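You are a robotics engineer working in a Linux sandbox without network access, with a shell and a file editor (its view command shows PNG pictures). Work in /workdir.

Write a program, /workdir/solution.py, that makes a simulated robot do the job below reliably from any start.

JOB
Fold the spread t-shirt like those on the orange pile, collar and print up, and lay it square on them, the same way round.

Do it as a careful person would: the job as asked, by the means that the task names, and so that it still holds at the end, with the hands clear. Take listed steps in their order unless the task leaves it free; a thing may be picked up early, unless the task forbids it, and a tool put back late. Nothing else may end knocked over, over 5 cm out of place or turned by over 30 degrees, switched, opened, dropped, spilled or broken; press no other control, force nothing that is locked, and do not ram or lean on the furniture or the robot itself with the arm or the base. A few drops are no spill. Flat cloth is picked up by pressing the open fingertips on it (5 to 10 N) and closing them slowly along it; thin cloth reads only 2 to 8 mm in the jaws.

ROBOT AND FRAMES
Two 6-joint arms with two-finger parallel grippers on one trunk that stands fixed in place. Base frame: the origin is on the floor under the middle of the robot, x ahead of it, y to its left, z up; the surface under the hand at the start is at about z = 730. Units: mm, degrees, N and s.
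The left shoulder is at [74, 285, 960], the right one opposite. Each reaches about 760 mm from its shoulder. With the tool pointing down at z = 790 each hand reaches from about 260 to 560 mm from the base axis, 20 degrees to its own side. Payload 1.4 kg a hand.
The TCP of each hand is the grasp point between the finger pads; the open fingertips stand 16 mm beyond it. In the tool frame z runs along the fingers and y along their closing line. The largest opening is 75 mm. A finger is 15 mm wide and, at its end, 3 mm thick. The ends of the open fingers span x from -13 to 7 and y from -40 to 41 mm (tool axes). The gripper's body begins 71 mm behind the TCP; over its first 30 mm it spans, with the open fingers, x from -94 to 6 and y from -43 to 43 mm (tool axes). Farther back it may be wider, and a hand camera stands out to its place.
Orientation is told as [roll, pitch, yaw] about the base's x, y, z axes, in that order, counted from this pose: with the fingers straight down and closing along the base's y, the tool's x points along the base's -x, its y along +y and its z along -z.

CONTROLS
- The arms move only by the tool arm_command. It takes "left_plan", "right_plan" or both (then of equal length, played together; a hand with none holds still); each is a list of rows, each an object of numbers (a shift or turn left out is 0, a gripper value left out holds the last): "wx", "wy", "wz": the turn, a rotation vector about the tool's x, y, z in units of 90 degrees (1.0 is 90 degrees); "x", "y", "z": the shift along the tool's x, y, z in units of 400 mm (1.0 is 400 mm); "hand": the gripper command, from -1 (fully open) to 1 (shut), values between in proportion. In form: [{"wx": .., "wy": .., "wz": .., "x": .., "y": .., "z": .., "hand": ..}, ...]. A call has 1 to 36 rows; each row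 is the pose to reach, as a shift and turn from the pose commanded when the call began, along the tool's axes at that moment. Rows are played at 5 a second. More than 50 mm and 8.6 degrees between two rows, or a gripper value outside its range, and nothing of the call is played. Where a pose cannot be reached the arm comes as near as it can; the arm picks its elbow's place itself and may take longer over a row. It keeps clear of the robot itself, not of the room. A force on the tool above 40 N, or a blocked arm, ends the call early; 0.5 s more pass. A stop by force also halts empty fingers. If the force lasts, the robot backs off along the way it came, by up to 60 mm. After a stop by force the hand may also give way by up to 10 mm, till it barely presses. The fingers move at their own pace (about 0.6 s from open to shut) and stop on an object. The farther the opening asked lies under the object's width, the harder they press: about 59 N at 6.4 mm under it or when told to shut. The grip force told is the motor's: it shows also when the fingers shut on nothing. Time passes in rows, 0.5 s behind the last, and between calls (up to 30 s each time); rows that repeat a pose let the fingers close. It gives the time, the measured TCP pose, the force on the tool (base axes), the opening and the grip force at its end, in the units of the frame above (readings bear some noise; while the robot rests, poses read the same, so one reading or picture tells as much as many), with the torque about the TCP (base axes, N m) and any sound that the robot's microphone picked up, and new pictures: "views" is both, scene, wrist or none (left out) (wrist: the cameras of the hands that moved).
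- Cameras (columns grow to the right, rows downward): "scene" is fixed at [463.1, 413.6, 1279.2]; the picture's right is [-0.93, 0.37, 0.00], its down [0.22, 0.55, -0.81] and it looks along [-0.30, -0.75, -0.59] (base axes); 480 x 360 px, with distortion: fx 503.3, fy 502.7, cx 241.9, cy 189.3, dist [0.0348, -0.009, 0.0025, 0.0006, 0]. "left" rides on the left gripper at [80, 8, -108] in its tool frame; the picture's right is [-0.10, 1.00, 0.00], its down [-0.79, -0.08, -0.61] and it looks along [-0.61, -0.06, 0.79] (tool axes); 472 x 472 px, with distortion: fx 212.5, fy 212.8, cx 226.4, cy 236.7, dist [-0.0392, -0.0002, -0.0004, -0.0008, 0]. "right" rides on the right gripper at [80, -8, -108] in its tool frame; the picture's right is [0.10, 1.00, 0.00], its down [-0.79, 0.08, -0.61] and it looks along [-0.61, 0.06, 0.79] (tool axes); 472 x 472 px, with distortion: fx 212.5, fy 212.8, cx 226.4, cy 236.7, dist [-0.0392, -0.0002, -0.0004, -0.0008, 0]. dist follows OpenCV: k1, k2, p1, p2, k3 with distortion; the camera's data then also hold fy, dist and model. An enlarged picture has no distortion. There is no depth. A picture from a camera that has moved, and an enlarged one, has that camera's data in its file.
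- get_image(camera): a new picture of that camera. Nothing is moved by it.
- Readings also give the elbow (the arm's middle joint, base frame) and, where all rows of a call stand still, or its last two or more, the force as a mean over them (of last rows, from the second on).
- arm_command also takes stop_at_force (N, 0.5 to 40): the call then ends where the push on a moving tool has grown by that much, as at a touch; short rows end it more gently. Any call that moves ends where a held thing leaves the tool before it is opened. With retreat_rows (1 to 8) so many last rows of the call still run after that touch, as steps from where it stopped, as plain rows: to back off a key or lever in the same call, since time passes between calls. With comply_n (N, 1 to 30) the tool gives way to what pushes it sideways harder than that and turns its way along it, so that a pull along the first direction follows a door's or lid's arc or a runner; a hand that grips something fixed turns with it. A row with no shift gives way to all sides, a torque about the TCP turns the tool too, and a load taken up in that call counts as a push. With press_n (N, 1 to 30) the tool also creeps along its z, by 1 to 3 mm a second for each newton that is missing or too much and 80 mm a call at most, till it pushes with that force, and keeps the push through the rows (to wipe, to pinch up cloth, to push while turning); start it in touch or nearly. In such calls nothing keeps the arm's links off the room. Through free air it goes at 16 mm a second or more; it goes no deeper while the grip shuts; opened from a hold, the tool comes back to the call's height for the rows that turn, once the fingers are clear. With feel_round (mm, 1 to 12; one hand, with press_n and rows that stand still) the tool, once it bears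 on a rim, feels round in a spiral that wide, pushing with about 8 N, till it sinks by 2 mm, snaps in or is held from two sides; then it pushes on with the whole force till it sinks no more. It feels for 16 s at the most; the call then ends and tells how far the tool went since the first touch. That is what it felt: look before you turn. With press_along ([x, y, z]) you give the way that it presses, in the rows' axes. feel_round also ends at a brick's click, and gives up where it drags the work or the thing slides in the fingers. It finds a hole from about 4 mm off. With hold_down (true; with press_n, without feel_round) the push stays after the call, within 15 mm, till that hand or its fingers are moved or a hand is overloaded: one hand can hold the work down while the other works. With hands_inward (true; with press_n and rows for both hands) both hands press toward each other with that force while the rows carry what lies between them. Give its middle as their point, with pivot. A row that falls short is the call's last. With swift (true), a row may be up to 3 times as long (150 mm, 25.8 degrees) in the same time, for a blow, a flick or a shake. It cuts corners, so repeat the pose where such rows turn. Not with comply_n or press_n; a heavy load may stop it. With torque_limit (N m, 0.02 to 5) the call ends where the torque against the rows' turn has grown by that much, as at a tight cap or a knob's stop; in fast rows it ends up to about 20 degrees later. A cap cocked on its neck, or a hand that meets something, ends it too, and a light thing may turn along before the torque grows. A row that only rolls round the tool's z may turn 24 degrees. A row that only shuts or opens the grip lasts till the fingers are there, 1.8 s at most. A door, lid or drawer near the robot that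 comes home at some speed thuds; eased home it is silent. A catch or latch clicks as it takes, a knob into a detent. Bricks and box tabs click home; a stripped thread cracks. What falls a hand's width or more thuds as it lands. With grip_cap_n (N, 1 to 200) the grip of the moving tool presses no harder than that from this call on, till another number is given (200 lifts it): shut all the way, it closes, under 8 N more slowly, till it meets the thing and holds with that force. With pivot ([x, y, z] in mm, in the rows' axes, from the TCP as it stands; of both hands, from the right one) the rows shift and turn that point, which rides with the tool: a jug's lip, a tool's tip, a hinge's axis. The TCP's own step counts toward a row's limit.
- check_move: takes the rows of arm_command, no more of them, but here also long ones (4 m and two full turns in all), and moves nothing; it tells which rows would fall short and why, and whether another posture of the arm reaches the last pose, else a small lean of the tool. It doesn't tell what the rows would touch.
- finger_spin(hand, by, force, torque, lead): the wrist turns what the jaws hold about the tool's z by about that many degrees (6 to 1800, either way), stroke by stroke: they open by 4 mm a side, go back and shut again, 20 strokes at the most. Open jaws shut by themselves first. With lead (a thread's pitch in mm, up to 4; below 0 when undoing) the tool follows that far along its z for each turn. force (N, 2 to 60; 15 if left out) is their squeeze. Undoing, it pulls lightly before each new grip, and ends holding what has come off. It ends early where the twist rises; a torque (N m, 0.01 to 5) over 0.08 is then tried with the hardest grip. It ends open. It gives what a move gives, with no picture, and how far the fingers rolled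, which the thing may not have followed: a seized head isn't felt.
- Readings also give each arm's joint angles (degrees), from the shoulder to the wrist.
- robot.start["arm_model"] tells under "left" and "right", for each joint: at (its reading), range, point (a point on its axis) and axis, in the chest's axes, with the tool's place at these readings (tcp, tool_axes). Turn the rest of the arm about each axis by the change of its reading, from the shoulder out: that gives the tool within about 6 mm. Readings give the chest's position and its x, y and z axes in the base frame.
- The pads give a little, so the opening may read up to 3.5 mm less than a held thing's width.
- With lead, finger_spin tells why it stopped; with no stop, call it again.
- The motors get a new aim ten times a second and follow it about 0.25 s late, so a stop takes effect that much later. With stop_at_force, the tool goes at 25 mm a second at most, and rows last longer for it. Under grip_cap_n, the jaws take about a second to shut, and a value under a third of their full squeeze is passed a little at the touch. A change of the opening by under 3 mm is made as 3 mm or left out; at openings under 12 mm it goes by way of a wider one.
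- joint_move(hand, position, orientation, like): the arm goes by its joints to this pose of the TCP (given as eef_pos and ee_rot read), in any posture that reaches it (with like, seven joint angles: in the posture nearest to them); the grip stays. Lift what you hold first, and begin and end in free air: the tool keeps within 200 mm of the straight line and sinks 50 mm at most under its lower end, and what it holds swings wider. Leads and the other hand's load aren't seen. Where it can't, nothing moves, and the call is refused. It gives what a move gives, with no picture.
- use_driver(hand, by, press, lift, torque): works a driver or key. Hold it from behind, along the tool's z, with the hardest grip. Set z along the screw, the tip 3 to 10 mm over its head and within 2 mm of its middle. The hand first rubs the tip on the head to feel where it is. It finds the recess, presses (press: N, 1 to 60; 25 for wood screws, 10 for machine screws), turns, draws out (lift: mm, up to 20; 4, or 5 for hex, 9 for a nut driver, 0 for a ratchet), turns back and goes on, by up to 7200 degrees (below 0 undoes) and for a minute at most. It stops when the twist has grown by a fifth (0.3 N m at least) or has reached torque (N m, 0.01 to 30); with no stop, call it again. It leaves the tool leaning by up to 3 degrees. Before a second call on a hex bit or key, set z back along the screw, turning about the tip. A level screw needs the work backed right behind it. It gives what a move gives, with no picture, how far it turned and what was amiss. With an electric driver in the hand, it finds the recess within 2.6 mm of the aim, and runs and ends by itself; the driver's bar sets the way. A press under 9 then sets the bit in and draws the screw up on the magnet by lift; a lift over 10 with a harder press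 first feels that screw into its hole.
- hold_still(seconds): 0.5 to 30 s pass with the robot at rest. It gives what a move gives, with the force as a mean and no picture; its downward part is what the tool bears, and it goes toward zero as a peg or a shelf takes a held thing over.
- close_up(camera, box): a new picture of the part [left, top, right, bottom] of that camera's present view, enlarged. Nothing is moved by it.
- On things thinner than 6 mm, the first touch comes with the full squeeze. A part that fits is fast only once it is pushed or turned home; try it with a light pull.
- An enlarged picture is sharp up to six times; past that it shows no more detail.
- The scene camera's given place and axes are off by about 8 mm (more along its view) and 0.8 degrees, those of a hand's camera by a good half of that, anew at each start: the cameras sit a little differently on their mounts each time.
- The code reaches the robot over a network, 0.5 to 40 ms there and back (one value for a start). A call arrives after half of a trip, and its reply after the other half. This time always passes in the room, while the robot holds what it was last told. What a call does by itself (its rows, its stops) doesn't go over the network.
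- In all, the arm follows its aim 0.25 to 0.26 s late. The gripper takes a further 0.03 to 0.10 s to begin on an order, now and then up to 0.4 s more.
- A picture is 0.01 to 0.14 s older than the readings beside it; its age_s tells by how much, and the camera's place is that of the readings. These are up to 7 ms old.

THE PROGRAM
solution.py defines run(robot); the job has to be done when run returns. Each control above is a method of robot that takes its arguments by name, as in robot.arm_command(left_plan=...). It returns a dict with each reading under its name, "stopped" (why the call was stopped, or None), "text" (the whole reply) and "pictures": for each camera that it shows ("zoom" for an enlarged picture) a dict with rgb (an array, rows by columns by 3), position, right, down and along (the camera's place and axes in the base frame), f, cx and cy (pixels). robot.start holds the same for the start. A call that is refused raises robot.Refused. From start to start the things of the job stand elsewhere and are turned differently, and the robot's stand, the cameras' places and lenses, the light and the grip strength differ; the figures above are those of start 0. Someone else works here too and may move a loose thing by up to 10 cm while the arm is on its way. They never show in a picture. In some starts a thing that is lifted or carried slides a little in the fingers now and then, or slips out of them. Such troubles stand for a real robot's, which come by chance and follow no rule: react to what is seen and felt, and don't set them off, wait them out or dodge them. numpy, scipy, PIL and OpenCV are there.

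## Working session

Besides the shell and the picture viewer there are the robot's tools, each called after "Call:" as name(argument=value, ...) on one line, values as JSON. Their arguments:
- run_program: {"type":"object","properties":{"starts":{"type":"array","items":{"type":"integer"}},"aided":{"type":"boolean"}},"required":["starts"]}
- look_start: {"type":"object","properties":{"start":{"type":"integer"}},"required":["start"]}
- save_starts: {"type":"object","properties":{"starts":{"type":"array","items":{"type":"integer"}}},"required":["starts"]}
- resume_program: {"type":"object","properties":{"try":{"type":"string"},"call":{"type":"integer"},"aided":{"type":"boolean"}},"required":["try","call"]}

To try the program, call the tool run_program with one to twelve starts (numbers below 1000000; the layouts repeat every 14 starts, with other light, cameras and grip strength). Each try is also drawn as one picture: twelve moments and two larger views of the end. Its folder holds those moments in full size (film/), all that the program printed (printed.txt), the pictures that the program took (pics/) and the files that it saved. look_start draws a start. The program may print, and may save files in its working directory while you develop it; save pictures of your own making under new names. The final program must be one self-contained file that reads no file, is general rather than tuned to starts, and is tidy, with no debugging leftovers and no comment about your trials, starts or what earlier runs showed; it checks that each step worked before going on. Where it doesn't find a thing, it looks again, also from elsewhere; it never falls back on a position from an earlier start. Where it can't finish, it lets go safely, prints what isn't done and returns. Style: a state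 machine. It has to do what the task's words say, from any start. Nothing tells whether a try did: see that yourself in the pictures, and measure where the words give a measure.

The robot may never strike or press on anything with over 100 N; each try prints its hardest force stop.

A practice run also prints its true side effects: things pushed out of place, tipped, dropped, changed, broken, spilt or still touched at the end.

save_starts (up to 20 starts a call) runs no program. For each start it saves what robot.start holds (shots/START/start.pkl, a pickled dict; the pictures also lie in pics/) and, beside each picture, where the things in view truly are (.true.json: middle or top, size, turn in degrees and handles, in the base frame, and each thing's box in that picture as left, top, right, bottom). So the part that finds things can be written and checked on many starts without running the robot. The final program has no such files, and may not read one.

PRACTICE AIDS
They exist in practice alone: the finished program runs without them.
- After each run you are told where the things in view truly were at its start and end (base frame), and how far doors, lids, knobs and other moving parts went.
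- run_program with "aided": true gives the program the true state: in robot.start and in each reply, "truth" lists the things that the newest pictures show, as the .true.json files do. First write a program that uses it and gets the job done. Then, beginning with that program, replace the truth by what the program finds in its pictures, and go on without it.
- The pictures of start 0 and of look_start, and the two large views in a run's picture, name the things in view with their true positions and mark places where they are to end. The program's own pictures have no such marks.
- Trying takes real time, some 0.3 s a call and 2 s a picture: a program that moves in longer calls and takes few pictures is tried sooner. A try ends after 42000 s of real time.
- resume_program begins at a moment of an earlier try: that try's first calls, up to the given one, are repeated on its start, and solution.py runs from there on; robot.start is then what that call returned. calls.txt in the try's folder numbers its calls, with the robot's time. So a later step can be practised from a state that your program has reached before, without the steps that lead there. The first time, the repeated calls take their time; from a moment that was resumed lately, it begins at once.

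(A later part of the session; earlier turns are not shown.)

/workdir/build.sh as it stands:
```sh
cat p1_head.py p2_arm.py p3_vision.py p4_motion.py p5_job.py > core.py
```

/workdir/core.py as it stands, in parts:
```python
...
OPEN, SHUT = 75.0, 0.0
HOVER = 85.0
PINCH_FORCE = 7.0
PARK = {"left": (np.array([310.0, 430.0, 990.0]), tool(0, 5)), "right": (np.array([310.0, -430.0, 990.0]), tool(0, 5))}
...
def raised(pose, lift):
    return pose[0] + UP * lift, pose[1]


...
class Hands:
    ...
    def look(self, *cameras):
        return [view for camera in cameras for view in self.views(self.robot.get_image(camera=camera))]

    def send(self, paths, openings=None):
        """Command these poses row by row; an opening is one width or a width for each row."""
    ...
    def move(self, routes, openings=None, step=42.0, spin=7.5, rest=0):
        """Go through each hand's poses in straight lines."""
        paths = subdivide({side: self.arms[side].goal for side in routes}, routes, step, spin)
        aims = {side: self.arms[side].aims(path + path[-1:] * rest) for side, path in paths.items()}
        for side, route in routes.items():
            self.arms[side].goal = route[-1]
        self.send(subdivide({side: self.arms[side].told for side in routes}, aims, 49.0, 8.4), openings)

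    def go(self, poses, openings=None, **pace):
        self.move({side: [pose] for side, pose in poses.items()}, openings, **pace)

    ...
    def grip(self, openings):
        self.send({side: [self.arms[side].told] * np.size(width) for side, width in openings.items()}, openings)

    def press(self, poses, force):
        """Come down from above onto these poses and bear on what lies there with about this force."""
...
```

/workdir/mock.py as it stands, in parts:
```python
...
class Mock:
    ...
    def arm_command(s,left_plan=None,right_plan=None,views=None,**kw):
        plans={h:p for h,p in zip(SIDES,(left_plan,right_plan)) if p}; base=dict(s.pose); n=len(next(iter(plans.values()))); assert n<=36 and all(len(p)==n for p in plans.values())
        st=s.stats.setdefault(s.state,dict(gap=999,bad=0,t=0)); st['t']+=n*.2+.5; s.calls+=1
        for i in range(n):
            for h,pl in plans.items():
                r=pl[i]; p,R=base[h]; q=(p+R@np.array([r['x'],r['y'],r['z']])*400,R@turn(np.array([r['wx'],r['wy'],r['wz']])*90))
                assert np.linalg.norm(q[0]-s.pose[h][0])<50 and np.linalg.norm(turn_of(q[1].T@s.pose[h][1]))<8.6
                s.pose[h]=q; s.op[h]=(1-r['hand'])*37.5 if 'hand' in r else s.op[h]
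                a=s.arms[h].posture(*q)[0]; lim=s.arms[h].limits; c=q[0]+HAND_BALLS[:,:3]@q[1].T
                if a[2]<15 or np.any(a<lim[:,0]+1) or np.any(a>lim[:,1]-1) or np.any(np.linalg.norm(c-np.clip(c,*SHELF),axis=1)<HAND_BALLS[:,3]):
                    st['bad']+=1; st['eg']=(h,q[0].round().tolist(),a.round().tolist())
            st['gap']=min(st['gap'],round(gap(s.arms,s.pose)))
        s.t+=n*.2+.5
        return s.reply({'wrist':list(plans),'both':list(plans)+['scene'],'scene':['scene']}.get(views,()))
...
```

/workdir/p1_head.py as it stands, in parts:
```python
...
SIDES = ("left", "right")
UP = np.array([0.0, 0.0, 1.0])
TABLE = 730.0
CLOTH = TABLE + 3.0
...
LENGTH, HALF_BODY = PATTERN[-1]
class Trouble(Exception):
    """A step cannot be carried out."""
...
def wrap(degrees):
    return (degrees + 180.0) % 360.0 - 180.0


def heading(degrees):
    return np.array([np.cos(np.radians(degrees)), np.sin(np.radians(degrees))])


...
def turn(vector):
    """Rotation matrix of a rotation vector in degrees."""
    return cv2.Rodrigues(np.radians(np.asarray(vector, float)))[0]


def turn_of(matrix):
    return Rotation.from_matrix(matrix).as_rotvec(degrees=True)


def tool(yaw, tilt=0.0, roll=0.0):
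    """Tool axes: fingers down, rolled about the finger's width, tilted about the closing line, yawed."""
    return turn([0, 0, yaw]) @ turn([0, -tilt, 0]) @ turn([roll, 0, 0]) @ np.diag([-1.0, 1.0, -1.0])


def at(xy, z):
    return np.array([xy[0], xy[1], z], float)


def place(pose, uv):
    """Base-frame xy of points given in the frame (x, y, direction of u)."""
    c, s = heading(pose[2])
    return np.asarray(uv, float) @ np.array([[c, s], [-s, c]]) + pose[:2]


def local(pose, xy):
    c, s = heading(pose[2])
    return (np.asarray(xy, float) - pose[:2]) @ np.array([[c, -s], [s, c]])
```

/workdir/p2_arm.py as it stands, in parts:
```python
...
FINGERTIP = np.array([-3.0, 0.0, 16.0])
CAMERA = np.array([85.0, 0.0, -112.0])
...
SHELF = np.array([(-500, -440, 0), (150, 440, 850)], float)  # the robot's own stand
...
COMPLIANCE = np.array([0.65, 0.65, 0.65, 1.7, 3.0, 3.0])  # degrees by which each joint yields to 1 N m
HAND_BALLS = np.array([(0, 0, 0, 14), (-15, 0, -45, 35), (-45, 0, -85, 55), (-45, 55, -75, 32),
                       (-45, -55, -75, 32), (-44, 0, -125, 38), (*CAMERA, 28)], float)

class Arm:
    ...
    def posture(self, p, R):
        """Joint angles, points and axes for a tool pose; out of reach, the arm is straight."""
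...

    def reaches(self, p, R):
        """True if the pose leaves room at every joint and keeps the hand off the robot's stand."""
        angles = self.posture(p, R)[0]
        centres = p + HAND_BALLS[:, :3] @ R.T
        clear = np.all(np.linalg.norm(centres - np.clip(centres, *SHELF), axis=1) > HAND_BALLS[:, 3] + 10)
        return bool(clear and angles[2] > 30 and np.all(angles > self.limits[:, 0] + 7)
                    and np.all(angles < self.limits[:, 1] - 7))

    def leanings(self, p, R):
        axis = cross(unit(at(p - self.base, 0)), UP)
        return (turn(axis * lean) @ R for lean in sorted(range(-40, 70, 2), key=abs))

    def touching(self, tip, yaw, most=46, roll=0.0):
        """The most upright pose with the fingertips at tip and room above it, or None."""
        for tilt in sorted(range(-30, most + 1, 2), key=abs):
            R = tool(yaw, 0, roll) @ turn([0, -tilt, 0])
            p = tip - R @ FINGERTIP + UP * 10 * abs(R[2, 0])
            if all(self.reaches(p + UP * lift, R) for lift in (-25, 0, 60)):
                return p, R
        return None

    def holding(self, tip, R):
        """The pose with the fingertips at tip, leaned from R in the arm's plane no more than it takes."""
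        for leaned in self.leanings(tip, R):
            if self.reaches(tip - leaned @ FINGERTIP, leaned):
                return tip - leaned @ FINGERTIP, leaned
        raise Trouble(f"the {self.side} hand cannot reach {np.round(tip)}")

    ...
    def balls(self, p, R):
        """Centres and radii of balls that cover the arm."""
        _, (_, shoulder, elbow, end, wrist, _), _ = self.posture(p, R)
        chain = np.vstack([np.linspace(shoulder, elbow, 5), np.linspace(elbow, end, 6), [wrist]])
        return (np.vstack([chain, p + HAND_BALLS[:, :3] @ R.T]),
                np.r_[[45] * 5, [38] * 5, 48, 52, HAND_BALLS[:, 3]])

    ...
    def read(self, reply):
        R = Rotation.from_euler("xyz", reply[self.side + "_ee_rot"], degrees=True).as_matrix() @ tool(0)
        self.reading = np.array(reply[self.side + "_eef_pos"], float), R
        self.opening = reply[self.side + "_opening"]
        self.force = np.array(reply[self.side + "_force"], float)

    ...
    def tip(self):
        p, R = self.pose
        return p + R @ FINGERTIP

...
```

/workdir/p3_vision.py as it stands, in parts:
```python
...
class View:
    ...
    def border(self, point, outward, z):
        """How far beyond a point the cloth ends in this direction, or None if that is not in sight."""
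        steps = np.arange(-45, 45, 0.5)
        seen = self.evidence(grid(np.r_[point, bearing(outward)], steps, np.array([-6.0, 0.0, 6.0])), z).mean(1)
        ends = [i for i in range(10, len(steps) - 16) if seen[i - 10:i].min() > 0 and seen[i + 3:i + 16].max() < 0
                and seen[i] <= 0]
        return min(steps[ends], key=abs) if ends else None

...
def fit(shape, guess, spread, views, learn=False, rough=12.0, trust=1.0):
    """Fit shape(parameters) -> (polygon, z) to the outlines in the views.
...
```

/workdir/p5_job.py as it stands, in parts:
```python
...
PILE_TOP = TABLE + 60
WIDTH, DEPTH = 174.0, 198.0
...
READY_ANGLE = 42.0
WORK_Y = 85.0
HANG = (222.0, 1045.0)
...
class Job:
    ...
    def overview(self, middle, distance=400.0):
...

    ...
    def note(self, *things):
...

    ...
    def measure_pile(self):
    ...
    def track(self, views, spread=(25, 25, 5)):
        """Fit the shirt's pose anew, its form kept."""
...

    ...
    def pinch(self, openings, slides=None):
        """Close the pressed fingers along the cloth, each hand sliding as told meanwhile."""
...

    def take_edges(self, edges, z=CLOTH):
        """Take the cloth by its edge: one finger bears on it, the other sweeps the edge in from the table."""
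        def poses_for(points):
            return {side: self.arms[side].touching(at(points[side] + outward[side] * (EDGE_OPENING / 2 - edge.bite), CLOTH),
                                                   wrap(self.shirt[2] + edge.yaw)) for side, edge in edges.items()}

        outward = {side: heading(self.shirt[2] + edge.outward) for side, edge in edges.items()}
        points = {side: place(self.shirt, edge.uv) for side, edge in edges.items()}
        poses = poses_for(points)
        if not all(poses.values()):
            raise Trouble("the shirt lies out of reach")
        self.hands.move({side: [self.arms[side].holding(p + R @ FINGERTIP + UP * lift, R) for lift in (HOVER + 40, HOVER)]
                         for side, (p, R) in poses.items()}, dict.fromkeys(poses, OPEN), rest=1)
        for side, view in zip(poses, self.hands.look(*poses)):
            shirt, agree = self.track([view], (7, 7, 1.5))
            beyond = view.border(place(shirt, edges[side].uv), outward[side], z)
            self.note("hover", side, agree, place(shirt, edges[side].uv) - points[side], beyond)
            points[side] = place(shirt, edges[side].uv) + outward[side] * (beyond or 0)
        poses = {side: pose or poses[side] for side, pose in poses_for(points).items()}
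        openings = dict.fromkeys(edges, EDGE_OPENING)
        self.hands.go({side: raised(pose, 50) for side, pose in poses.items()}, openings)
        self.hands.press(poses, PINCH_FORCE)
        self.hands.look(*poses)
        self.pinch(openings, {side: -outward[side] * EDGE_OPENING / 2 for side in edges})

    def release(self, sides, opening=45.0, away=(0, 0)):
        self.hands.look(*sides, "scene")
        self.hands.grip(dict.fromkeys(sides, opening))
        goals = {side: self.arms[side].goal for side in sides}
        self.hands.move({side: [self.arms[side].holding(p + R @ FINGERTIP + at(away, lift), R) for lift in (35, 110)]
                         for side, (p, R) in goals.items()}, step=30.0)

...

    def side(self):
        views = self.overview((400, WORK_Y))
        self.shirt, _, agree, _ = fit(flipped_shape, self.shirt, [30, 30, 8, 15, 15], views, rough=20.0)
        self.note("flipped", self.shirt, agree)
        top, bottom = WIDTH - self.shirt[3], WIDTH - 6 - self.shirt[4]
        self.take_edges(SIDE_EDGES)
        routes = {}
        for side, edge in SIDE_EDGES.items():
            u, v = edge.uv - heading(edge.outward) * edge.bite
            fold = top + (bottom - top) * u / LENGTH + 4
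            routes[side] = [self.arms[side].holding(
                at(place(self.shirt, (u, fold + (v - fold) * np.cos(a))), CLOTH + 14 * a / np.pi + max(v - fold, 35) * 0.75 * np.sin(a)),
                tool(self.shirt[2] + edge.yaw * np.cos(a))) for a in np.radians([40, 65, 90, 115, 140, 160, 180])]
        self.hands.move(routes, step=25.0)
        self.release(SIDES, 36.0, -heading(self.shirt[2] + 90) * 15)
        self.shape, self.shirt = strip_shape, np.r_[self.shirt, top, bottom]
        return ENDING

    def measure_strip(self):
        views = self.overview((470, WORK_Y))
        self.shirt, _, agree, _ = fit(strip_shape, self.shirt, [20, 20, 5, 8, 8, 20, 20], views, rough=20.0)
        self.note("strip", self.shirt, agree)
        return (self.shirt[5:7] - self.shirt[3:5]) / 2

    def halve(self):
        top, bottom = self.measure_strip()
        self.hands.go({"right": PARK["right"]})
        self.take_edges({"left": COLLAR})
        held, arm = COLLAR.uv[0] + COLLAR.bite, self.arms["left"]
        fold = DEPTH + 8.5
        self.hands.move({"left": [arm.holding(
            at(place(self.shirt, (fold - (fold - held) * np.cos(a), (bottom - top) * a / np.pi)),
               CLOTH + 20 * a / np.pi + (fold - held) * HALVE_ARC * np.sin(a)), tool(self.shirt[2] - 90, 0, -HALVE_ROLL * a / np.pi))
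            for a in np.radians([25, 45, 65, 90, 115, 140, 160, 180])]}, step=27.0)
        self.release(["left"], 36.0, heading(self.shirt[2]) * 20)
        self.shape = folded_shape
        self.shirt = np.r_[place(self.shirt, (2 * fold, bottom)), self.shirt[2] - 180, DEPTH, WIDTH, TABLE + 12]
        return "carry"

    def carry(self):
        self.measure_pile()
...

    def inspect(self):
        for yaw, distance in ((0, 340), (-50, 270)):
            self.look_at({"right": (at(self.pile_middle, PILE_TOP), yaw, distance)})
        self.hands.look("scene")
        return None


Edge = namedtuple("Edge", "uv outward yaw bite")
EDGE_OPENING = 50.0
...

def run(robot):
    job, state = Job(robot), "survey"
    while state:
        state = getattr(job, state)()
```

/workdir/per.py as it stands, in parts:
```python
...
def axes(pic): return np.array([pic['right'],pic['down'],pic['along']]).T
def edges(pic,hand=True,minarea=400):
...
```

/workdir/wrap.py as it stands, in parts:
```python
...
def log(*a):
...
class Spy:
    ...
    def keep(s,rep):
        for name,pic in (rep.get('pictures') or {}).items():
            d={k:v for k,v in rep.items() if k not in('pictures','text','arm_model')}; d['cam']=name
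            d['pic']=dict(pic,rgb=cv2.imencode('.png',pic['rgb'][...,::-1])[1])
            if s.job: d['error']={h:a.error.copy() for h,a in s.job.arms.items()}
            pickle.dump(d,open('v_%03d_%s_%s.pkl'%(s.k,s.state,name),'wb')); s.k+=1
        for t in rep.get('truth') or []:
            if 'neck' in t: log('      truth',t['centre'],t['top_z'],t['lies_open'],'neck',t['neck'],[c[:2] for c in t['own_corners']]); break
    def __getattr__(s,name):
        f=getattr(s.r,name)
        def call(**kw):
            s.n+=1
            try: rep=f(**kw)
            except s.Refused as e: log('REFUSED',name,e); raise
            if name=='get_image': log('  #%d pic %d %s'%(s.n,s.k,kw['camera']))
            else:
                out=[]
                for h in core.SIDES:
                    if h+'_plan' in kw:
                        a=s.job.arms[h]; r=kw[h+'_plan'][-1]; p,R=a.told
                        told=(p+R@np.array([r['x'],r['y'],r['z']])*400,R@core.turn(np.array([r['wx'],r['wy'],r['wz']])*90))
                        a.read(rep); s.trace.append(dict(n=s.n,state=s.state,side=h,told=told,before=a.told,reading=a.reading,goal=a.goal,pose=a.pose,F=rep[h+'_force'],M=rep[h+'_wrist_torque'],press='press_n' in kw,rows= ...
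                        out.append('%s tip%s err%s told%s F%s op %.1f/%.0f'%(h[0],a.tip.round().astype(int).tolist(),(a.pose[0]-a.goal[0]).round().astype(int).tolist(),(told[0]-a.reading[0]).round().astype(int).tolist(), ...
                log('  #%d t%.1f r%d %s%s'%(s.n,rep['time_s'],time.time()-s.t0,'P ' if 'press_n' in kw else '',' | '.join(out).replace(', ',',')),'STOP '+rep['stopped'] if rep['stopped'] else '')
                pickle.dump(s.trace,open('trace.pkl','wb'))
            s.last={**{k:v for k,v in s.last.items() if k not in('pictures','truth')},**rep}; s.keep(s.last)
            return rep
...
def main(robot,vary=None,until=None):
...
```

View /workdir/tmp/a.png

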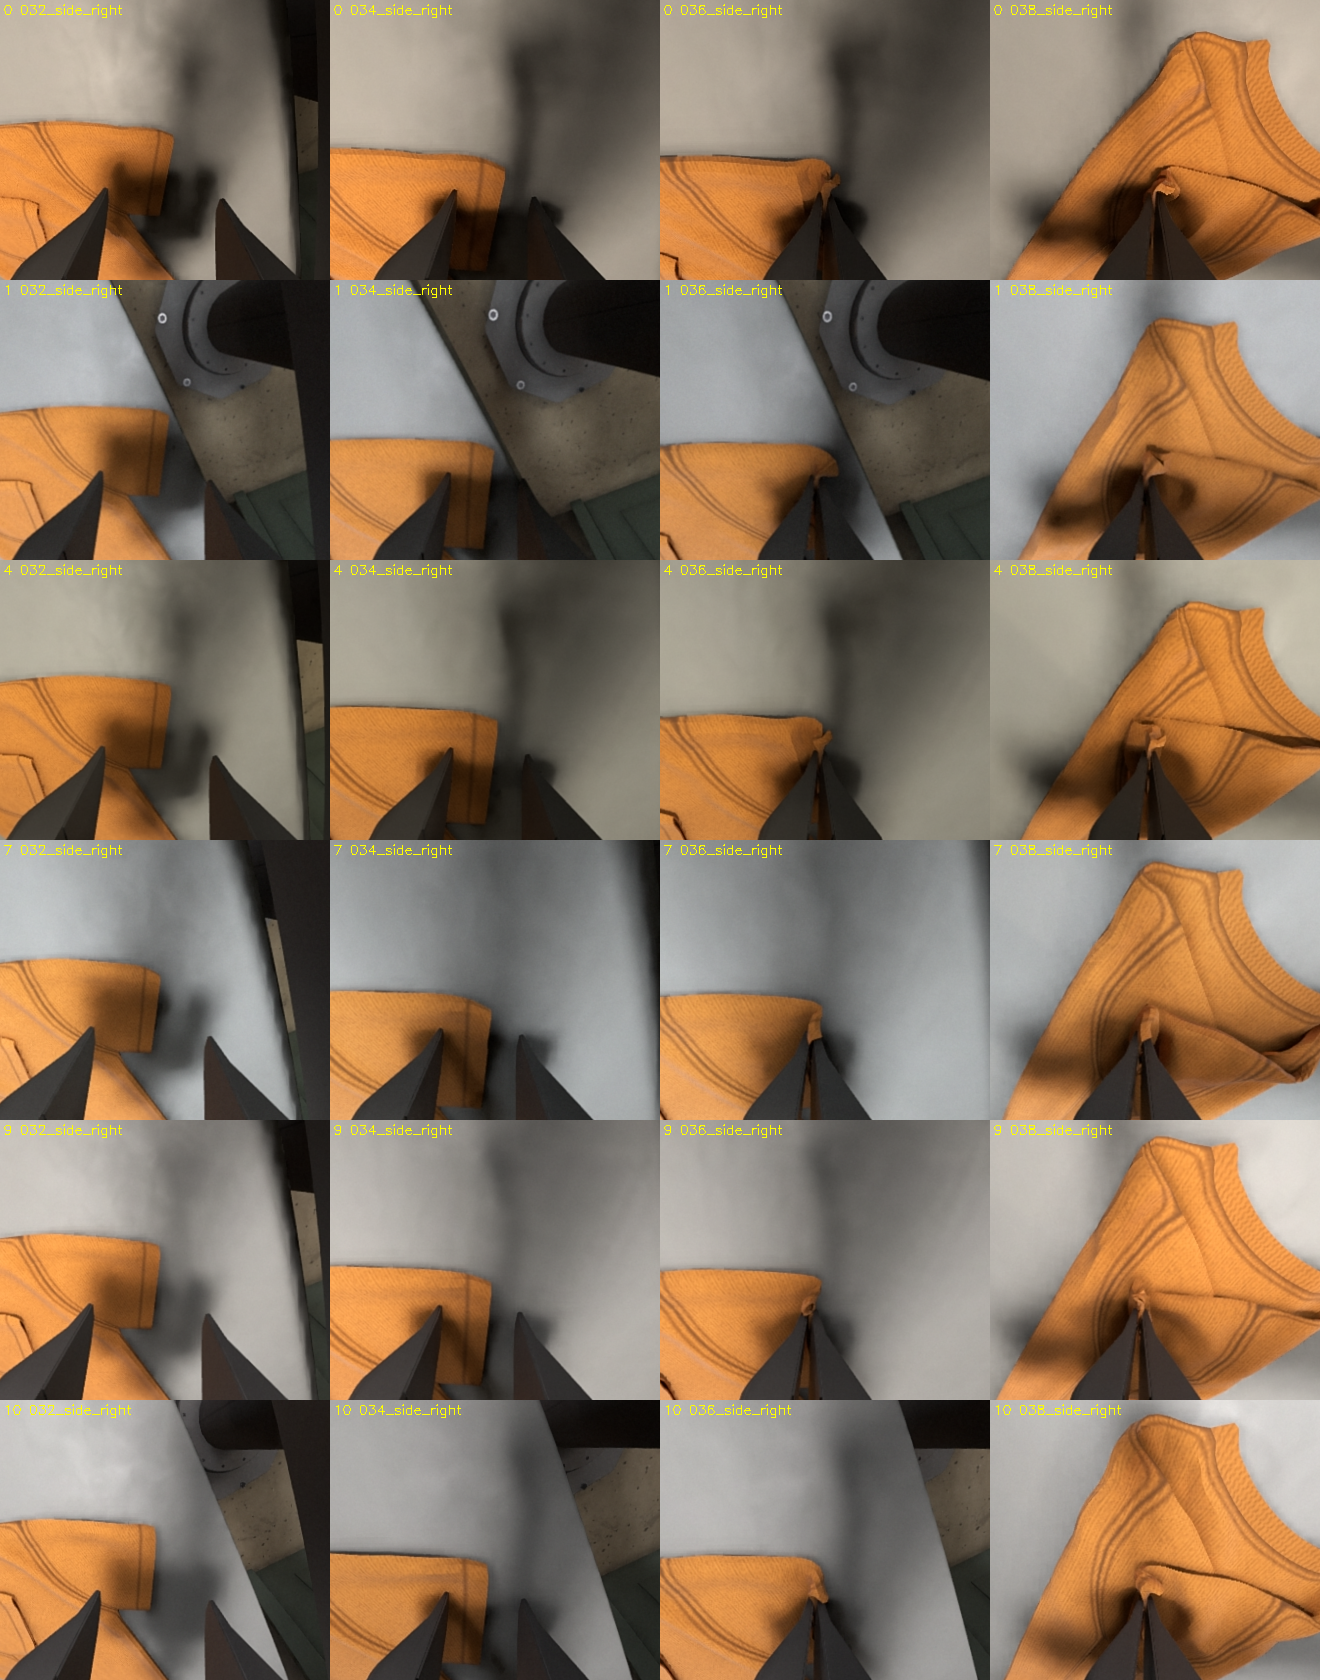

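```bash
cd /workdir; python - <<'E'
import re
s=open('p5_job.py').read()
s=s.replace("WORK_Y = 85.0","WORK_Y = 60.0")
a=s.index("    def take_edges("); b=s.index("    def release(")
s=s[:a]+'''    def take_edges(self, edges, z=CLOTH):
        """Take the cloth by its edge: one finger bears on it, the other sweeps the edge in from the table."""
        def poses_for(points):
            return {side: self.arms[side].touching(at(points[side] + outward[side] * (EDGE_OPENING / 2 - edge.bite), CLOTH),
                                                   wrap(self.shirt[2] + edge.yaw), least=edge.tilt)
                    for side, edge in edges.items()}

        outward = {side: heading(self.shirt[2] + edge.outward) for side, edge in edges.items()}
        points = {side: place(self.shirt, edge.uv) for side, edge in edges.items()}
        poses = poses_for(points)
        if not all(poses.values()):
            raise Trouble("the shirt lies out of reach")
        self.hands.move({side: [self.arms[side].holding(p + R @ FINGERTIP + UP * lift, R) for lift in (HOVER + 40, HOVER)]
                         for side, (p, R) in poses.items()}, dict.fromkeys(poses, OPEN), rest=1)
        for side, view in zip(poses, self.hands.look(*poses)):
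            shirt, agree = self.track([view], (7, 7, 1.5))
            beyond = view.border(place(shirt, edges[side].uv), outward[side], z)
            self.note("hover", side, agree, place(shirt, edges[side].uv) - points[side], beyond)
            points[side] = place(shirt, edges[side].uv) + outward[side] * (beyond or 0)
        poses = {side: pose or poses[side] for side, pose in poses_for(points).items()}
        openings = dict.fromkeys(edges, EDGE_OPENING)
        self.hands.go({side: raised(pose, 50) for side, pose in poses.items()}, openings)
        self.hands.press(poses, PINCH_FORCE)
        self.hands.look(*poses)
        before = {side: self.arms[side].tip[:2] - outward[side] * EDGE_OPENING / 2 for side in edges}
        self.pinch(openings, {side: -outward[side] * EDGE_OPENING / 2 for side in edges})
        drawn = np.mean([self.arms[side].tip[:2] - before[side] for side in edges], axis=0)
        self.note("drawn", drawn)
        self.shirt = np.r_[self.shirt[:2] + drawn, self.shirt[2:]]

'''+s[b:]
a=s.index("    def side(self)"); b=s.index("    def inspect(")
s=s[:a]+'''    def side(self):
        views = self.overview((400, WORK_Y))
        self.shirt, _, agree, _ = fit(flipped_shape, self.shirt, [30, 30, 8, 15, 15], views, rough=20.0)
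        self.note("flipped", self.shirt, agree)
        top, bottom = WIDTH - self.shirt[3], WIDTH - 4 - self.shirt[4]
        self.take_edges(SIDE_EDGES)
        inward = -heading(self.shirt[2] + 90)
        self.shirt[:2] -= inward * PULL
        routes = {}
        for side, edge in SIDE_EDGES.items():
            u, v = edge.uv - heading(edge.outward) * edge.bite
            fold = top + (bottom - top) * u / LENGTH + SIDE_LOOP[side]
            routes[side] = [self.arms[side].holding(
                at(place(self.shirt, (u, fold + (v - fold) * np.cos(a))), CLOTH + 14 * a / np.pi + max(v - fold, 35) * 0.75 * np.sin(a)),
                tool(self.shirt[2] + edge.yaw * np.cos(a))) for a in np.radians([40, 65, 90, 115, 140, 160, 180])]
            if PULL:
                routes[side].insert(0, self.arms[side].holding(at(self.arms[side].tip[:2] - inward * PULL, CLOTH + 18),
                                                               tool(self.shirt[2] + edge.yaw)))
        self.hands.move(routes, step=25.0)
        self.release(SIDES, 36.0, inward * 15)
        self.shape, self.shirt = strip_shape, np.r_[self.shirt, top, bottom]
        return HALVING

    def measure_strip(self):
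        views = self.overview((470, WORK_Y))
        self.shirt, _, agree, _ = fit(strip_shape, self.shirt, [20, 20, 5, 8, 8, 20, 20], views, rough=20.0)
        self.note("strip", self.shirt, agree)
        return (self.shirt[5:7] - self.shirt[3:5]) / 2

    def halve1(self):
        top, bottom = self.measure_strip()
        self.hands.go({"right": PARK["right"]})
        self.take_edges({"left": COLLAR})
        held, arm = COLLAR.uv[0] + COLLAR.bite, self.arms["left"]
        fold = DEPTH + 14
        self.hands.move({"left": [arm.holding(
            at(place(self.shirt, (fold - (fold - held) * np.cos(a), (bottom - top) * a / np.pi)),
               CLOTH + 20 * a / np.pi + (fold - held) * 0.65 * np.sin(a)), tool(self.shirt[2] - 90))
            for a in np.radians([25, 45, 65, 90, 115, 140, 160, 180])]}, step=27.0)
        self.release(["left"], 36.0, heading(self.shirt[2]) * 20)
        self.shape = folded_shape
        self.shirt = np.r_[place(self.shirt, (LENGTH + 8, bottom)), self.shirt[2] - 180, DEPTH, WIDTH, TABLE + 12]
        return "carry"

    def halve(self):
        top, bottom = self.measure_strip()
        self.take_edges({"left": Edge(np.array([18.0, self.shirt[5] - 9]), 150, -120, 30, 32),
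                         "right": Edge(np.array([18.0, 9 - self.shirt[3]]), 220, -50, 30, 8)})
        across = {side: local(self.shirt, self.arms[side].tip[:2])[1] - top for side in SIDES}
        line = np.r_[place(self.shirt, (0, top)), self.shirt[2] + np.degrees((bottom - top) / LENGTH)]
        hem = (HEM_Y - line[1]) / heading(line[2])[1]

        def station(u, height, share, attitudes):
            return {side: self.arms[side].holding(at(place(line, (u, across[side])), CLOTH + height),
                                                  blend(self.arms[side].goal[1], attitude(line[2] - 90, *attitudes[side]), share))
                    for side in SIDES}

        def follow(stations, **pace):
            self.hands.move({side: [poses[side] for poses in stations] for side in SIDES}, **pace)

        lift, span = DRAW
        follow([station(30, 35, 0.5, ALOFT), station((30 + hem - span) / 2, lift * 0.7, 1, ALOFT), station(hem - span, lift, 1, ALOFT)],
               step=25.0, rest=1)
        self.hands.look("left", "right", "scene")
        follow([station(hem - back, height, 1, ALOFT) for back, height in ARC] + [station(hem - LAND, 20, 1, LANDING)], step=25.0)
        self.release(SIDES, 36.0, heading(line[2]) * 15)
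        self.shape = folded_shape
        self.shirt = np.r_[place(line, (hem + 8, 0)), line[2] - 180, DEPTH, WIDTH, TABLE + 12]
        self.hands.go({"left": self.arms["left"].holding(self.arms["left"].tip + (0, 150, 60), tool(-10))})
        return "carry"

    def carry(self):
        self.measure_pile()
        views = self.overview(place(self.shirt, (DEPTH / 2, 0)) - (40, 0), 360.0)
        self.shirt, _, agree, _ = fit(folded_shape, self.shirt, [25, 25, 6, 20, 20, 2], views, rough=20.0)
        self.note("bundle", self.shirt, agree)
        self.hands.go({"left": PARK["left"]})
        arm, yaw, out = self.arms["right"], self.shirt[2] + 90, heading(self.shirt[2])
        edge = place(self.shirt, (self.shirt[3], 0))
        across = tool(yaw, 0, BITE_ROLL)[:, 1] * OPEN / 2
        pose = arm.touching(at(edge + out * 15, TABLE + 1) + across, yaw, roll=BITE_ROLL)
        self.hands.move({"right": [arm.holding(pose[0] + UP * 110, pose[1]), raised(pose, 45)]})
        self.hands.press({"right": pose}, 3.0)
        self.hands.look("right")
        shift = at(-out * BITE_SLIDE, 0)
        self.hands.send({"right": [(arm.told[0] + shift * k, arm.told[1]) for k in (0.33, 0.66, 1)]})
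        shares = np.linspace(0, 1, 6)[1:]
        self.hands.send({"right": [(arm.told[0] - across * k, arm.told[1]) for k in shares]}, {"right": OPEN * (1 - shares)})
        self.hands.grip({"right": SHUT})
        self.hands.look("right")
        arm.goal = arm.pose
        start, spin = arm.tip[:2], wrap(self.pile[2] - self.shirt[2])
        u, v = local(self.shirt, start)
        self.note("bite", u, v)
        u += (self.pile[3] - self.shirt[3]) / 2
        route = [(start + out * 10, 40, 0), (start + out * 10, LIFT, 0.1), (place(self.pile, (-65, -170)), LIFT, 0.85),
                 (place(self.pile, (-60, v)), LIFT, 1)]
        self.hands.move({"right": [arm.holding(at(xy, TABLE + z), tool(yaw + spin * k, 0, BITE_ROLL)) for xy, z, k in route]},
                        step=28.0, rest=2)
        self.hands.look("scene", "right")
        lay = [(0, LIFT - 60), (0.38 * u, (LIFT - 60) * 0.8), (0.7 * u, 55), (0.88 * u, 32), (u, 18)]
        self.hands.move({"right": [arm.holding(at(place(self.pile, (along, v)), PILE_TOP + z), tool(yaw + spin, 0, BITE_ROLL))
                                   for along, z in lay]}, step=20.0)
        self.release(["right"], 40.0, heading(self.pile[2]) * 35)
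        return "inspect"

'''+s[b:]
a=s.index('Edge = namedtuple'); b=s.index("def run(")
s=s[:a]+'''def attitude(yaw, skew, tilt, roll):
    return tool(yaw + skew, 0, roll) @ turn([0, -tilt, 0])


def blend(first, second, share):
    return first @ turn(turn_of(first.T @ second) * share)


Edge = namedtuple("Edge", "uv outward yaw bite tilt", defaults=[-30])
EDGE_OPENING = 48.0
SIDE_EDGES = {"left": Edge(np.array([370.0, HALF_BODY]), 90, 0, 27), "right": Edge(np.array([130.0, 221.4]), 58, -32, 30)}
SIDE_LOOP = {"left": 8.0, "right": 14.0}
COLLAR = Edge(np.array([15.0, 0.0]), 180, -90, 28)
ALOFT = {"left": (5, 15, -33), "right": (18, 24, 30)}
LANDING = {"left": (3, 20, -30), "right": (20, 28, 30)}
HEM_Y, LAND, PULL = 110.0, 30.0, 20.0
DRAW, ARC = (150.0, 280.0), [(185, 145), (120, 112), (65, 65)]
HALVING, BITE_ROLL, BITE_SLIDE, LIFT = "halve", 40.0, 35.0, 185.0


'''+s[b:]
open('p5_job.py','w').write(s)
s=open('p2_arm.py').read()
s=s.replace("def touching(self, tip, yaw, most=46, roll=0.0):","def touching(self, tip, yaw, most=46, roll=0.0, least=-30):").replace("range(-30, most + 1, 2)","range(least, most + 1, 2)")
s=s.replace('''HAND_BALLS = np.array([(0, 0, 0, 14), (-15, 0, -45, 35), (-45, 0, -85, 55), (-45, 55, -75, 32),
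                       (-45, -55, -75, 32), (-44, 0, -125, 38), (*CAMERA, 28)], float)''','''HAND_BALLS = np.array([(0, 0, 0, 12), (-12, 0, -40, 25), (-45, 0, -85, 50), (-45, 45, -70, 38), (-45, -45, -70, 38),
                       (-44, 0, -125, 35), (10, 0, -124, 10), (45, 0, -118, 10), (*CAMERA, 24)], float)''')
s=s.replace('''        _, (_, shoulder, elbow, end, wrist, _), _ = self.posture(p, R)
        chain = np.vstack([np.linspace(shoulder, elbow, 5), np.linspace(elbow, end, 6), [wrist]])
        return (np.vstack([chain, p + HAND_BALLS[:, :3] @ R.T]),
                np.r_[[45] * 5, [38] * 5, 48, 52, HAND_BALLS[:, 3]])''','''        _, (_, shoulder, elbow, end, wrist, _), axes = self.posture(p, R)
        chain = np.vstack([np.linspace(shoulder, elbow, 5), np.linspace(elbow, end, 7), wrist, wrist + 40 * axes[4]])
        return (np.vstack([chain, p + HAND_BALLS[:, :3] @ R.T]),
                np.r_[[42] * 5, [35] * 6, 45, 40, 40, HAND_BALLS[:, 3]])''')
open('p2_arm.py','w').write(s)
E
cat > solution.py <<'E'
import sys; sys.path.insert(0,'/workdir')
import wrap, core
A=dict(DRAW=(150.,280.),ARC=[(185,145),(120,112),(65,65)])
B=dict(DRAW=(220.,220.),ARC=[(185,175),(120,125),(65,70)])
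C=dict(DRAW=(110.,308.),ARC=[(185,105),(120,90),(65,55)])
V={0:dict(A),1:dict(A,PULL=0,LIFT=150),2:dict(B),3:dict(B,PULL=0,BITE_SLIDE=25),4:dict(C),5:dict(C,PULL=0,LIFT=150),
   6:dict(A,BITE_SLIDE=25,LIFT=200),7:dict(A,PULL=0,BITE_ROLL=30),8:dict(HALVING='halve1'),9:dict(HALVING='halve1',LIFT=160),10:dict(B,LIFT=160),11:dict(HALVING='halve1',PULL=0,LIFT=200)}
D={k:getattr(core,k) for v in V.values() for k in v}
def vary(s):
    v=V.get(s%14,{})
    for k,x in {**D,**v}.items(): setattr(core,k,x)
    return {k:x for k,x in v.items() if k!='ARC'}
def run(robot): wrap.main(robot,vary)
E
sh build.sh; VARY=1 python mock.py q
```

```text
0 t=124 calls 72 pics 66 survey:46 shift:162 flip:76 side:53 halve:10 carry:88 inspect:536
1 t=125 calls 75 pics 66 survey:62 shift:172 flip:85 side:55 halve:12 carry:91 inspect:476
2 t=124 calls 71 pics 66 survey:48 shift:165 flip:84 side:58 halve:11 carry:87 inspect:478
3 t=124 calls 72 pics 66 survey:73 shift:168 flip:75 side:56 halve:14 carry:95 inspect:485
4 t=124 calls 73 pics 66 survey:46 shift:162 flip:69 side:54 halve:14 carry:92 inspect:498
5 t=122 calls 71 pics 66 survey:74 shift:167 flip:77 side:56 halve:11 carry:92 inspect:471
6 t=124 calls 72 pics 66 survey:82 shift:171 flip:55 side:56 halve:12 carry:94 inspect:489
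7 t=127 calls 75 pics 66 survey:54 shift:162 flip:79 side:57 halve:11 carry:88 inspect:521
8 t=130 calls 78 pics 62 survey:55 shift:126 flip:80 side:54 halve1:74 carry:150 inspect:503
9 t=122 calls 72 pics 59 survey:46 shift:162 flip:89 side:56 halve1:75 carry:154 inspect:508
10 t=125 calls 74 pics 66 survey:60 shift:163 flip:93 side:55 halve:8 carry:91 inspect:535
11 t=134 calls 79 pics 62 survey:67 shift:165 flip:101 side:54 halve1:76 carry:150 inspect:485
TROUBLE carry the right hand cannot reach [ 219. -410.  808.]
12 t=113 calls 67 pics 61 survey:43 shift:156 flip:68 side:54 halve:10 carry:88
13 t=124 calls 72 pics 66 survey:40 shift:157 flip:81 side:55 halve:9 carry:91 inspect:503
```

```bash
cd /workdir; sed -i "s/            st\['gap'\]=min(st\['gap'\],round(gap(s.arms,s.pose)))/            st['gap']=min(st['gap'],round(gap(s.arms,s.pose)))\n            if os.environ.get('GAP')==s.state: print(s.calls,i,round(gap(s.arms,s.pose)),[(s.pose[h][0].round().tolist(),round(np.degrees(np.arccos(-s.pose[h][1][2,2])))) for h in SIDES])/" mock.py; GAP=halve VARY=1 python mock.py v 0 | awk 'NR%2==0 || /[a-z]/' | tail -62 | cut -c1-120
```

```text
    spread [227. -21.  -7.] 0.9364668 [1. 1. 1. 1. 1. 1.]
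    calibrated [230. -23.  -6.] [1. 1. 1. 1. 1. 1. 1. 1. 1. 1.] 87.0602057799142 [ 1.  0. -1. -1.  1.  1.  0.  1.  0. -0
    pile [ 304. -530.    0.] 0.85744023
    spread [234. -21.  -6.] 0.9131281 [1. 1. 1.]
    drag left [365. 115.] [-75. 207.] [439.  71.] 31.145226282889354 14.625941488566411
    spread [283. -22.  31.] 0.906932 [1. 1. 1.]
    hover left [287. -21.  32.] [1.] [2. 3.]
    hover right [280. -18.  31.] [1.] [-3.  4.]
    flipped [ 491. -138.   90.   88.   86.] [1. 1. 1.]
    hover left [1.] [ 6. -4.] -3.0
    hover right [1.] [-2.  2.] -0.5
    drawn [0. 0.]
38 1 85 [([415.0, 224.0, 890.0], 2), ([476.0, -43.0, 892.0], 5)]
38 3 108 [([417.0, 223.0, 909.0], 3), ([468.0, -55.0, 910.0], 6)]
38 5 125 [([418.0, 222.0, 927.0], 4), ([460.0, -66.0, 928.0], 7)]
38 7 149 [([419.0, 220.0, 945.0], 5), ([452.0, -78.0, 946.0], 8)]
38 9 156 [([420.0, 219.0, 964.0], 6), ([444.0, -90.0, 964.0], 10)]
38 11 154 [([421.0, 218.0, 982.0], 7), ([436.0, -102.0, 982.0], 10)]
38 13 159 [([422.0, 216.0, 1000.0], 8), ([428.0, -114.0, 1000.0], 11)]
38 15 164 [([422.0, 216.0, 1010.0], 9), ([424.0, -119.0, 1009.0], 12)]
    strip [ 474. -135.   90.   89.   85.   86.   85.] [1. 1. 1.]
39 0 128 [([418.0, 180.0, 994.0], 11), ([437.0, -120.0, 994.0], 12)]
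39 2 67 [([409.0, 109.0, 964.0], 16), ([464.0, -120.0, 965.0], 14)]
39 4 37 [([400.0, 37.0, 934.0], 21), ([490.0, -121.0, 935.0], 15)]
39 6 37 [([391.0, -35.0, 904.0], 26), ([517.0, -121.0, 905.0], 16)]
39 8 43 [([382.0, -107.0, 874.0], 31), ([544.0, -122.0, 876.0], 18)]
39 10 48 [([382.0, -107.0, 834.0], 31), ([545.0, -121.0, 836.0], 14)]
    hover left [1.] [ 7. -2.] 1.5
    hover right [1.] [0. 4.] -1.0
41 0 38 [([388.0, -110.0, 774.0], 31), ([544.0, -116.0, 776.0], 14)]
43 0 38 [([388.0, -110.0, 752.0], 31), ([544.0, -116.0, 754.0], 14)]
43 2 43 [([381.0, -101.0, 737.0], 29), ([537.0, -119.0, 741.0], 12)]
43 4 48 [([374.0, -93.0, 723.0], 27), ([530.0, -122.0, 729.0], 10)]
44 1 43 [([380.0, -100.0, 734.0], 29), ([536.0, -119.0, 739.0], 12)]
46 0 43 [([381.0, -101.0, 735.0], 29), ([537.0, -119.0, 740.0], 12)]
47 1 34 [([385.0, -92.0, 735.0], 29), ([531.0, -112.0, 740.0], 12)]
47 3 26 [([390.0, -84.0, 735.0], 29), ([524.0, -104.0, 740.0], 12)]
48 0 21 [([393.0, -80.0, 735.0], 29), ([521.0, -101.0, 740.0], 12)]
    drawn [-0.  0.]
49 0 11 [([398.0, -92.0, 756.0], 31), ([527.0, -102.0, 759.0], 16)]
49 2 11 [([395.0, -97.0, 771.0], 30), ([522.0, -111.0, 775.0], 22)]
49 4 19 [([393.0, -108.0, 796.0], 31), ([520.0, -125.0, 800.0], 28)]
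49 6 32 [([394.0, -124.0, 830.0], 33), ([519.0, -142.0, 834.0], 35)]
49 8 39 [([394.0, -143.0, 863.0], 35), ([519.0, -161.0, 866.0], 38)]
49 10 38 [([394.0, -164.0, 893.0], 35), ([519.0, -183.0, 896.0], 38)]
50 0 39 [([394.0, -141.0, 891.0], 35), ([519.0, -159.0, 894.0], 38)]
50 2 39 [([394.0, -93.0, 889.0], 35), ([519.0, -112.0, 892.0], 38)]
50 4 39 [([394.0, -48.0, 877.0], 35), ([519.0, -67.0, 880.0], 38)]
50 6 39 [([394.0, -5.0, 855.0], 35), ([519.0, -24.0, 858.0], 38)]
50 8 39 [([394.0, 32.0, 823.0], 35), ([519.0, 13.0, 826.0], 38)]
50 10 38 [([393.0, 61.0, 793.0], 34), ([519.0, 43.0, 795.0], 38)]
50 12 38 [([393.0, 84.0, 763.0], 34), ([519.0, 66.0, 765.0], 40)]
52 0 37 [([392.0, 91.0, 780.0], 34), ([519.0, 73.0, 782.0], 40)]
52 2 37 [([393.0, 99.0, 823.0], 34), ([519.0, 81.0, 825.0], 40)]
52 4 37 [([393.0, 99.0, 872.0], 34), ([519.0, 81.0, 875.0], 40)]
53 1 39 [([395.0, 146.0, 895.0], 22), ([519.0, 81.0, 875.0], 40)]
53 3 50 [([397.0, 194.0, 917.0], 11), ([519.0, 81.0, 875.0], 40)]
53 5 69 [([400.0, 242.0, 939.0], 1), ([519.0, 81.0, 875.0], 40)]
    pile [ 405. -522. -180.  187.  166.  786.] 0.8911989 [1. 1.] [-27.   4.]
    bundle [476. 120. -89. 199. 175. 742.] [1. 1. 1.]
    bite 188.68152158281757 -11.67373878902646
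0 t=124 calls 72 pics 66 survey:46 shift:162 flip:76 side:53 halve:10 carry:88 inspect:536
```

```bash
cd /workdir; python - <<'E'
s=open('p5_job.py').read()
s=s.replace('''        def station(u, height, share, attitudes):
            return {side: self.arms[side].holding(at(place(line, (u, across[side])), CLOTH + height),
                                                  blend(self.arms[side].goal[1], attitude(line[2] - 90, *attitudes[side]), share))
                    for side in SIDES}
''','''        def station(u, height, attitudes):
            return {side: self.arms[side].holding(at(place(line, (u, across[side])), CLOTH + height),
                                                  attitude(line[2] - 90, *attitudes[side])) for side in SIDES}
''')
s=s.replace("follow([station(30, 35, 0.5, ALOFT), station((30 + hem - span) / 2, lift * 0.7, 1, ALOFT), station(hem - span, lift, 1, ALOFT)],",
 "follow([station(28, 35, RISING), station((30 + hem - span) / 2, lift * 0.7, ALOFT), station(hem - span, lift, ALOFT)],")
s=s.replace("station(hem - back, height, 1, ALOFT)","station(hem - back, height, ALOFT)").replace("station(hem - LAND, 20, 1, LANDING)","station(hem - LAND, 20, LANDING)")
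s=s.replace('''def blend(first, second, share):
    return first @ turn(turn_of(first.T @ second) * share)


''','')
s=s.replace('ALOFT = {','RISING = {"left": (-25, 33, -10), "right": (30, 14, 22)}\nALOFT = {')
s=s.replace('''        self.hands.move({"right": [arm.holding(at(place(self.pile, (along, v)), PILE_TOP + z), tool(yaw + spin, 0, BITE_ROLL))
                                   for along, z in lay]}, step=20.0)
        self.release(["right"], 40.0, heading(self.pile[2]) * 35)
''','''
        def laying(along, z):
            tip = at(place(self.pile, (along, v)), PILE_TOP + z)
            for roll in np.arange(BITE_ROLL, -21, -5):
                R = tool(yaw + spin, 0, roll)
                if arm.clears(tip - R @ FINGERTIP, R):
                    break
            return arm.holding(tip, R)

        self.hands.move({"right": [laying(*point) for point in lay]}, step=20.0)
        self.hands.look("right")
        self.hands.grip({"right": 40.0})
        self.hands.move({"right": [laying(u + 22, 32), laying(u + 40, 65), laying(u + 40, 130)]}, step=20.0)
''')
open('p5_job.py','w').write(s)
s=open('p2_arm.py').read()
a=s.index("    def reaches("); b=s.index("    def leanings")
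s=s[:a]+'''    @staticmethod
    def clears(p, R):
        """True if the pose keeps the hand off the robot's stand."""
        centres = p + HAND_BALLS[:, :3] @ R.T
        return bool(np.all(np.linalg.norm(centres - np.clip(centres, *SHELF), axis=1) > HAND_BALLS[:, 3] + 10))

    def reaches(self, p, R):
        """True if the pose is clear and leaves room at every joint."""
        angles = self.posture(p, R)[0]
        return bool(self.clears(p, R) and angles[2] > 30 and np.all(angles > self.limits[:, 0] + 7)
                    and np.all(angles < self.limits[:, 1] - 7))

'''+s[b:]
open('p2_arm.py','w').write(s)
E
sh build.sh; VARY=1 python mock.py q
```

```text
0 t=125 calls 72 pics 65 survey:46 shift:162 flip:76 side:53 halve:20 carry:88 inspect:536
1 t=126 calls 75 pics 65 survey:62 shift:172 flip:85 side:55 halve:14 carry:91 inspect:473
2 t=125 calls 71 pics 65 survey:48 shift:165 flip:84 side:58 halve:19 carry:87 inspect:366
3 t=124 calls 72 pics 65 survey:73 shift:168 flip:75 side:56 halve:19 carry:95 inspect:482
4 t=125 calls 73 pics 65 survey:46 shift:162 flip:69 side:54 halve:23 carry:92 inspect:497
5 t=123 calls 71 pics 65 survey:74 shift:167 flip:77 side:56 halve:17 carry:92 inspect:467
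6 t=125 calls 72 pics 65 survey:82 shift:171 flip:55 side:56 halve:24 carry:94 inspect:482
7 t=128 calls 75 pics 65 survey:54 shift:162 flip:79 side:57 halve:13 carry:88 inspect:420
8 t=131 calls 78 pics 61 survey:55 shift:126 flip:80 side:54 halve1:74 carry:150 inspect:459
9 t=123 calls 72 pics 58 survey:46 shift:162 flip:89 side:56 halve1:75 carry:154 inspect:508
10 t=126 calls 74 pics 65 survey:60 shift:163 flip:93 side:55 halve:19 carry:91 inspect:535
11 t=135 calls 79 pics 61 survey:67 shift:165 flip:101 side:54 halve1:76 carry:150 inspect:427
12 t=126 calls 72 pics 65 survey:43 shift:156 flip:68 side:54 halve:21 carry:88 inspect:446
13 t=125 calls 72 pics 65 survey:40 shift:157 flip:81 side:55 halve:20 carry:91 inspect:502
```

```bash
cd /workdir; python - <<'E'
s=open('wrap.py').read()
s=s.replace("""if 'neck' in t: log('      truth',t['centre'],t['top_z'],t['lies_open'],'neck',t['neck'],[c[:2] for c in t['own_corners']]); break""",
"""if 'neck' in t:
                now=np.r_[t['centre'],t['top_z'],t['neck'],np.ravel([c[:2] for c in t['own_corners']])].astype(int)
                if np.abs(now-s.__dict__.get('tr',0)).max()>2: s.tr=now; log('      T mid',now[:3],'top',now[3],'neck',now[4:7],'hem',now[7:11],'slv',now[11:])
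                break""")
s=s.replace("if name=='get_image': log('  #%d pic %d %s'%(s.n,s.k,kw['camera']))","if name=='get_image': pass")
open('wrap.py','w').write(s)
E
```

```text
(no output)
```

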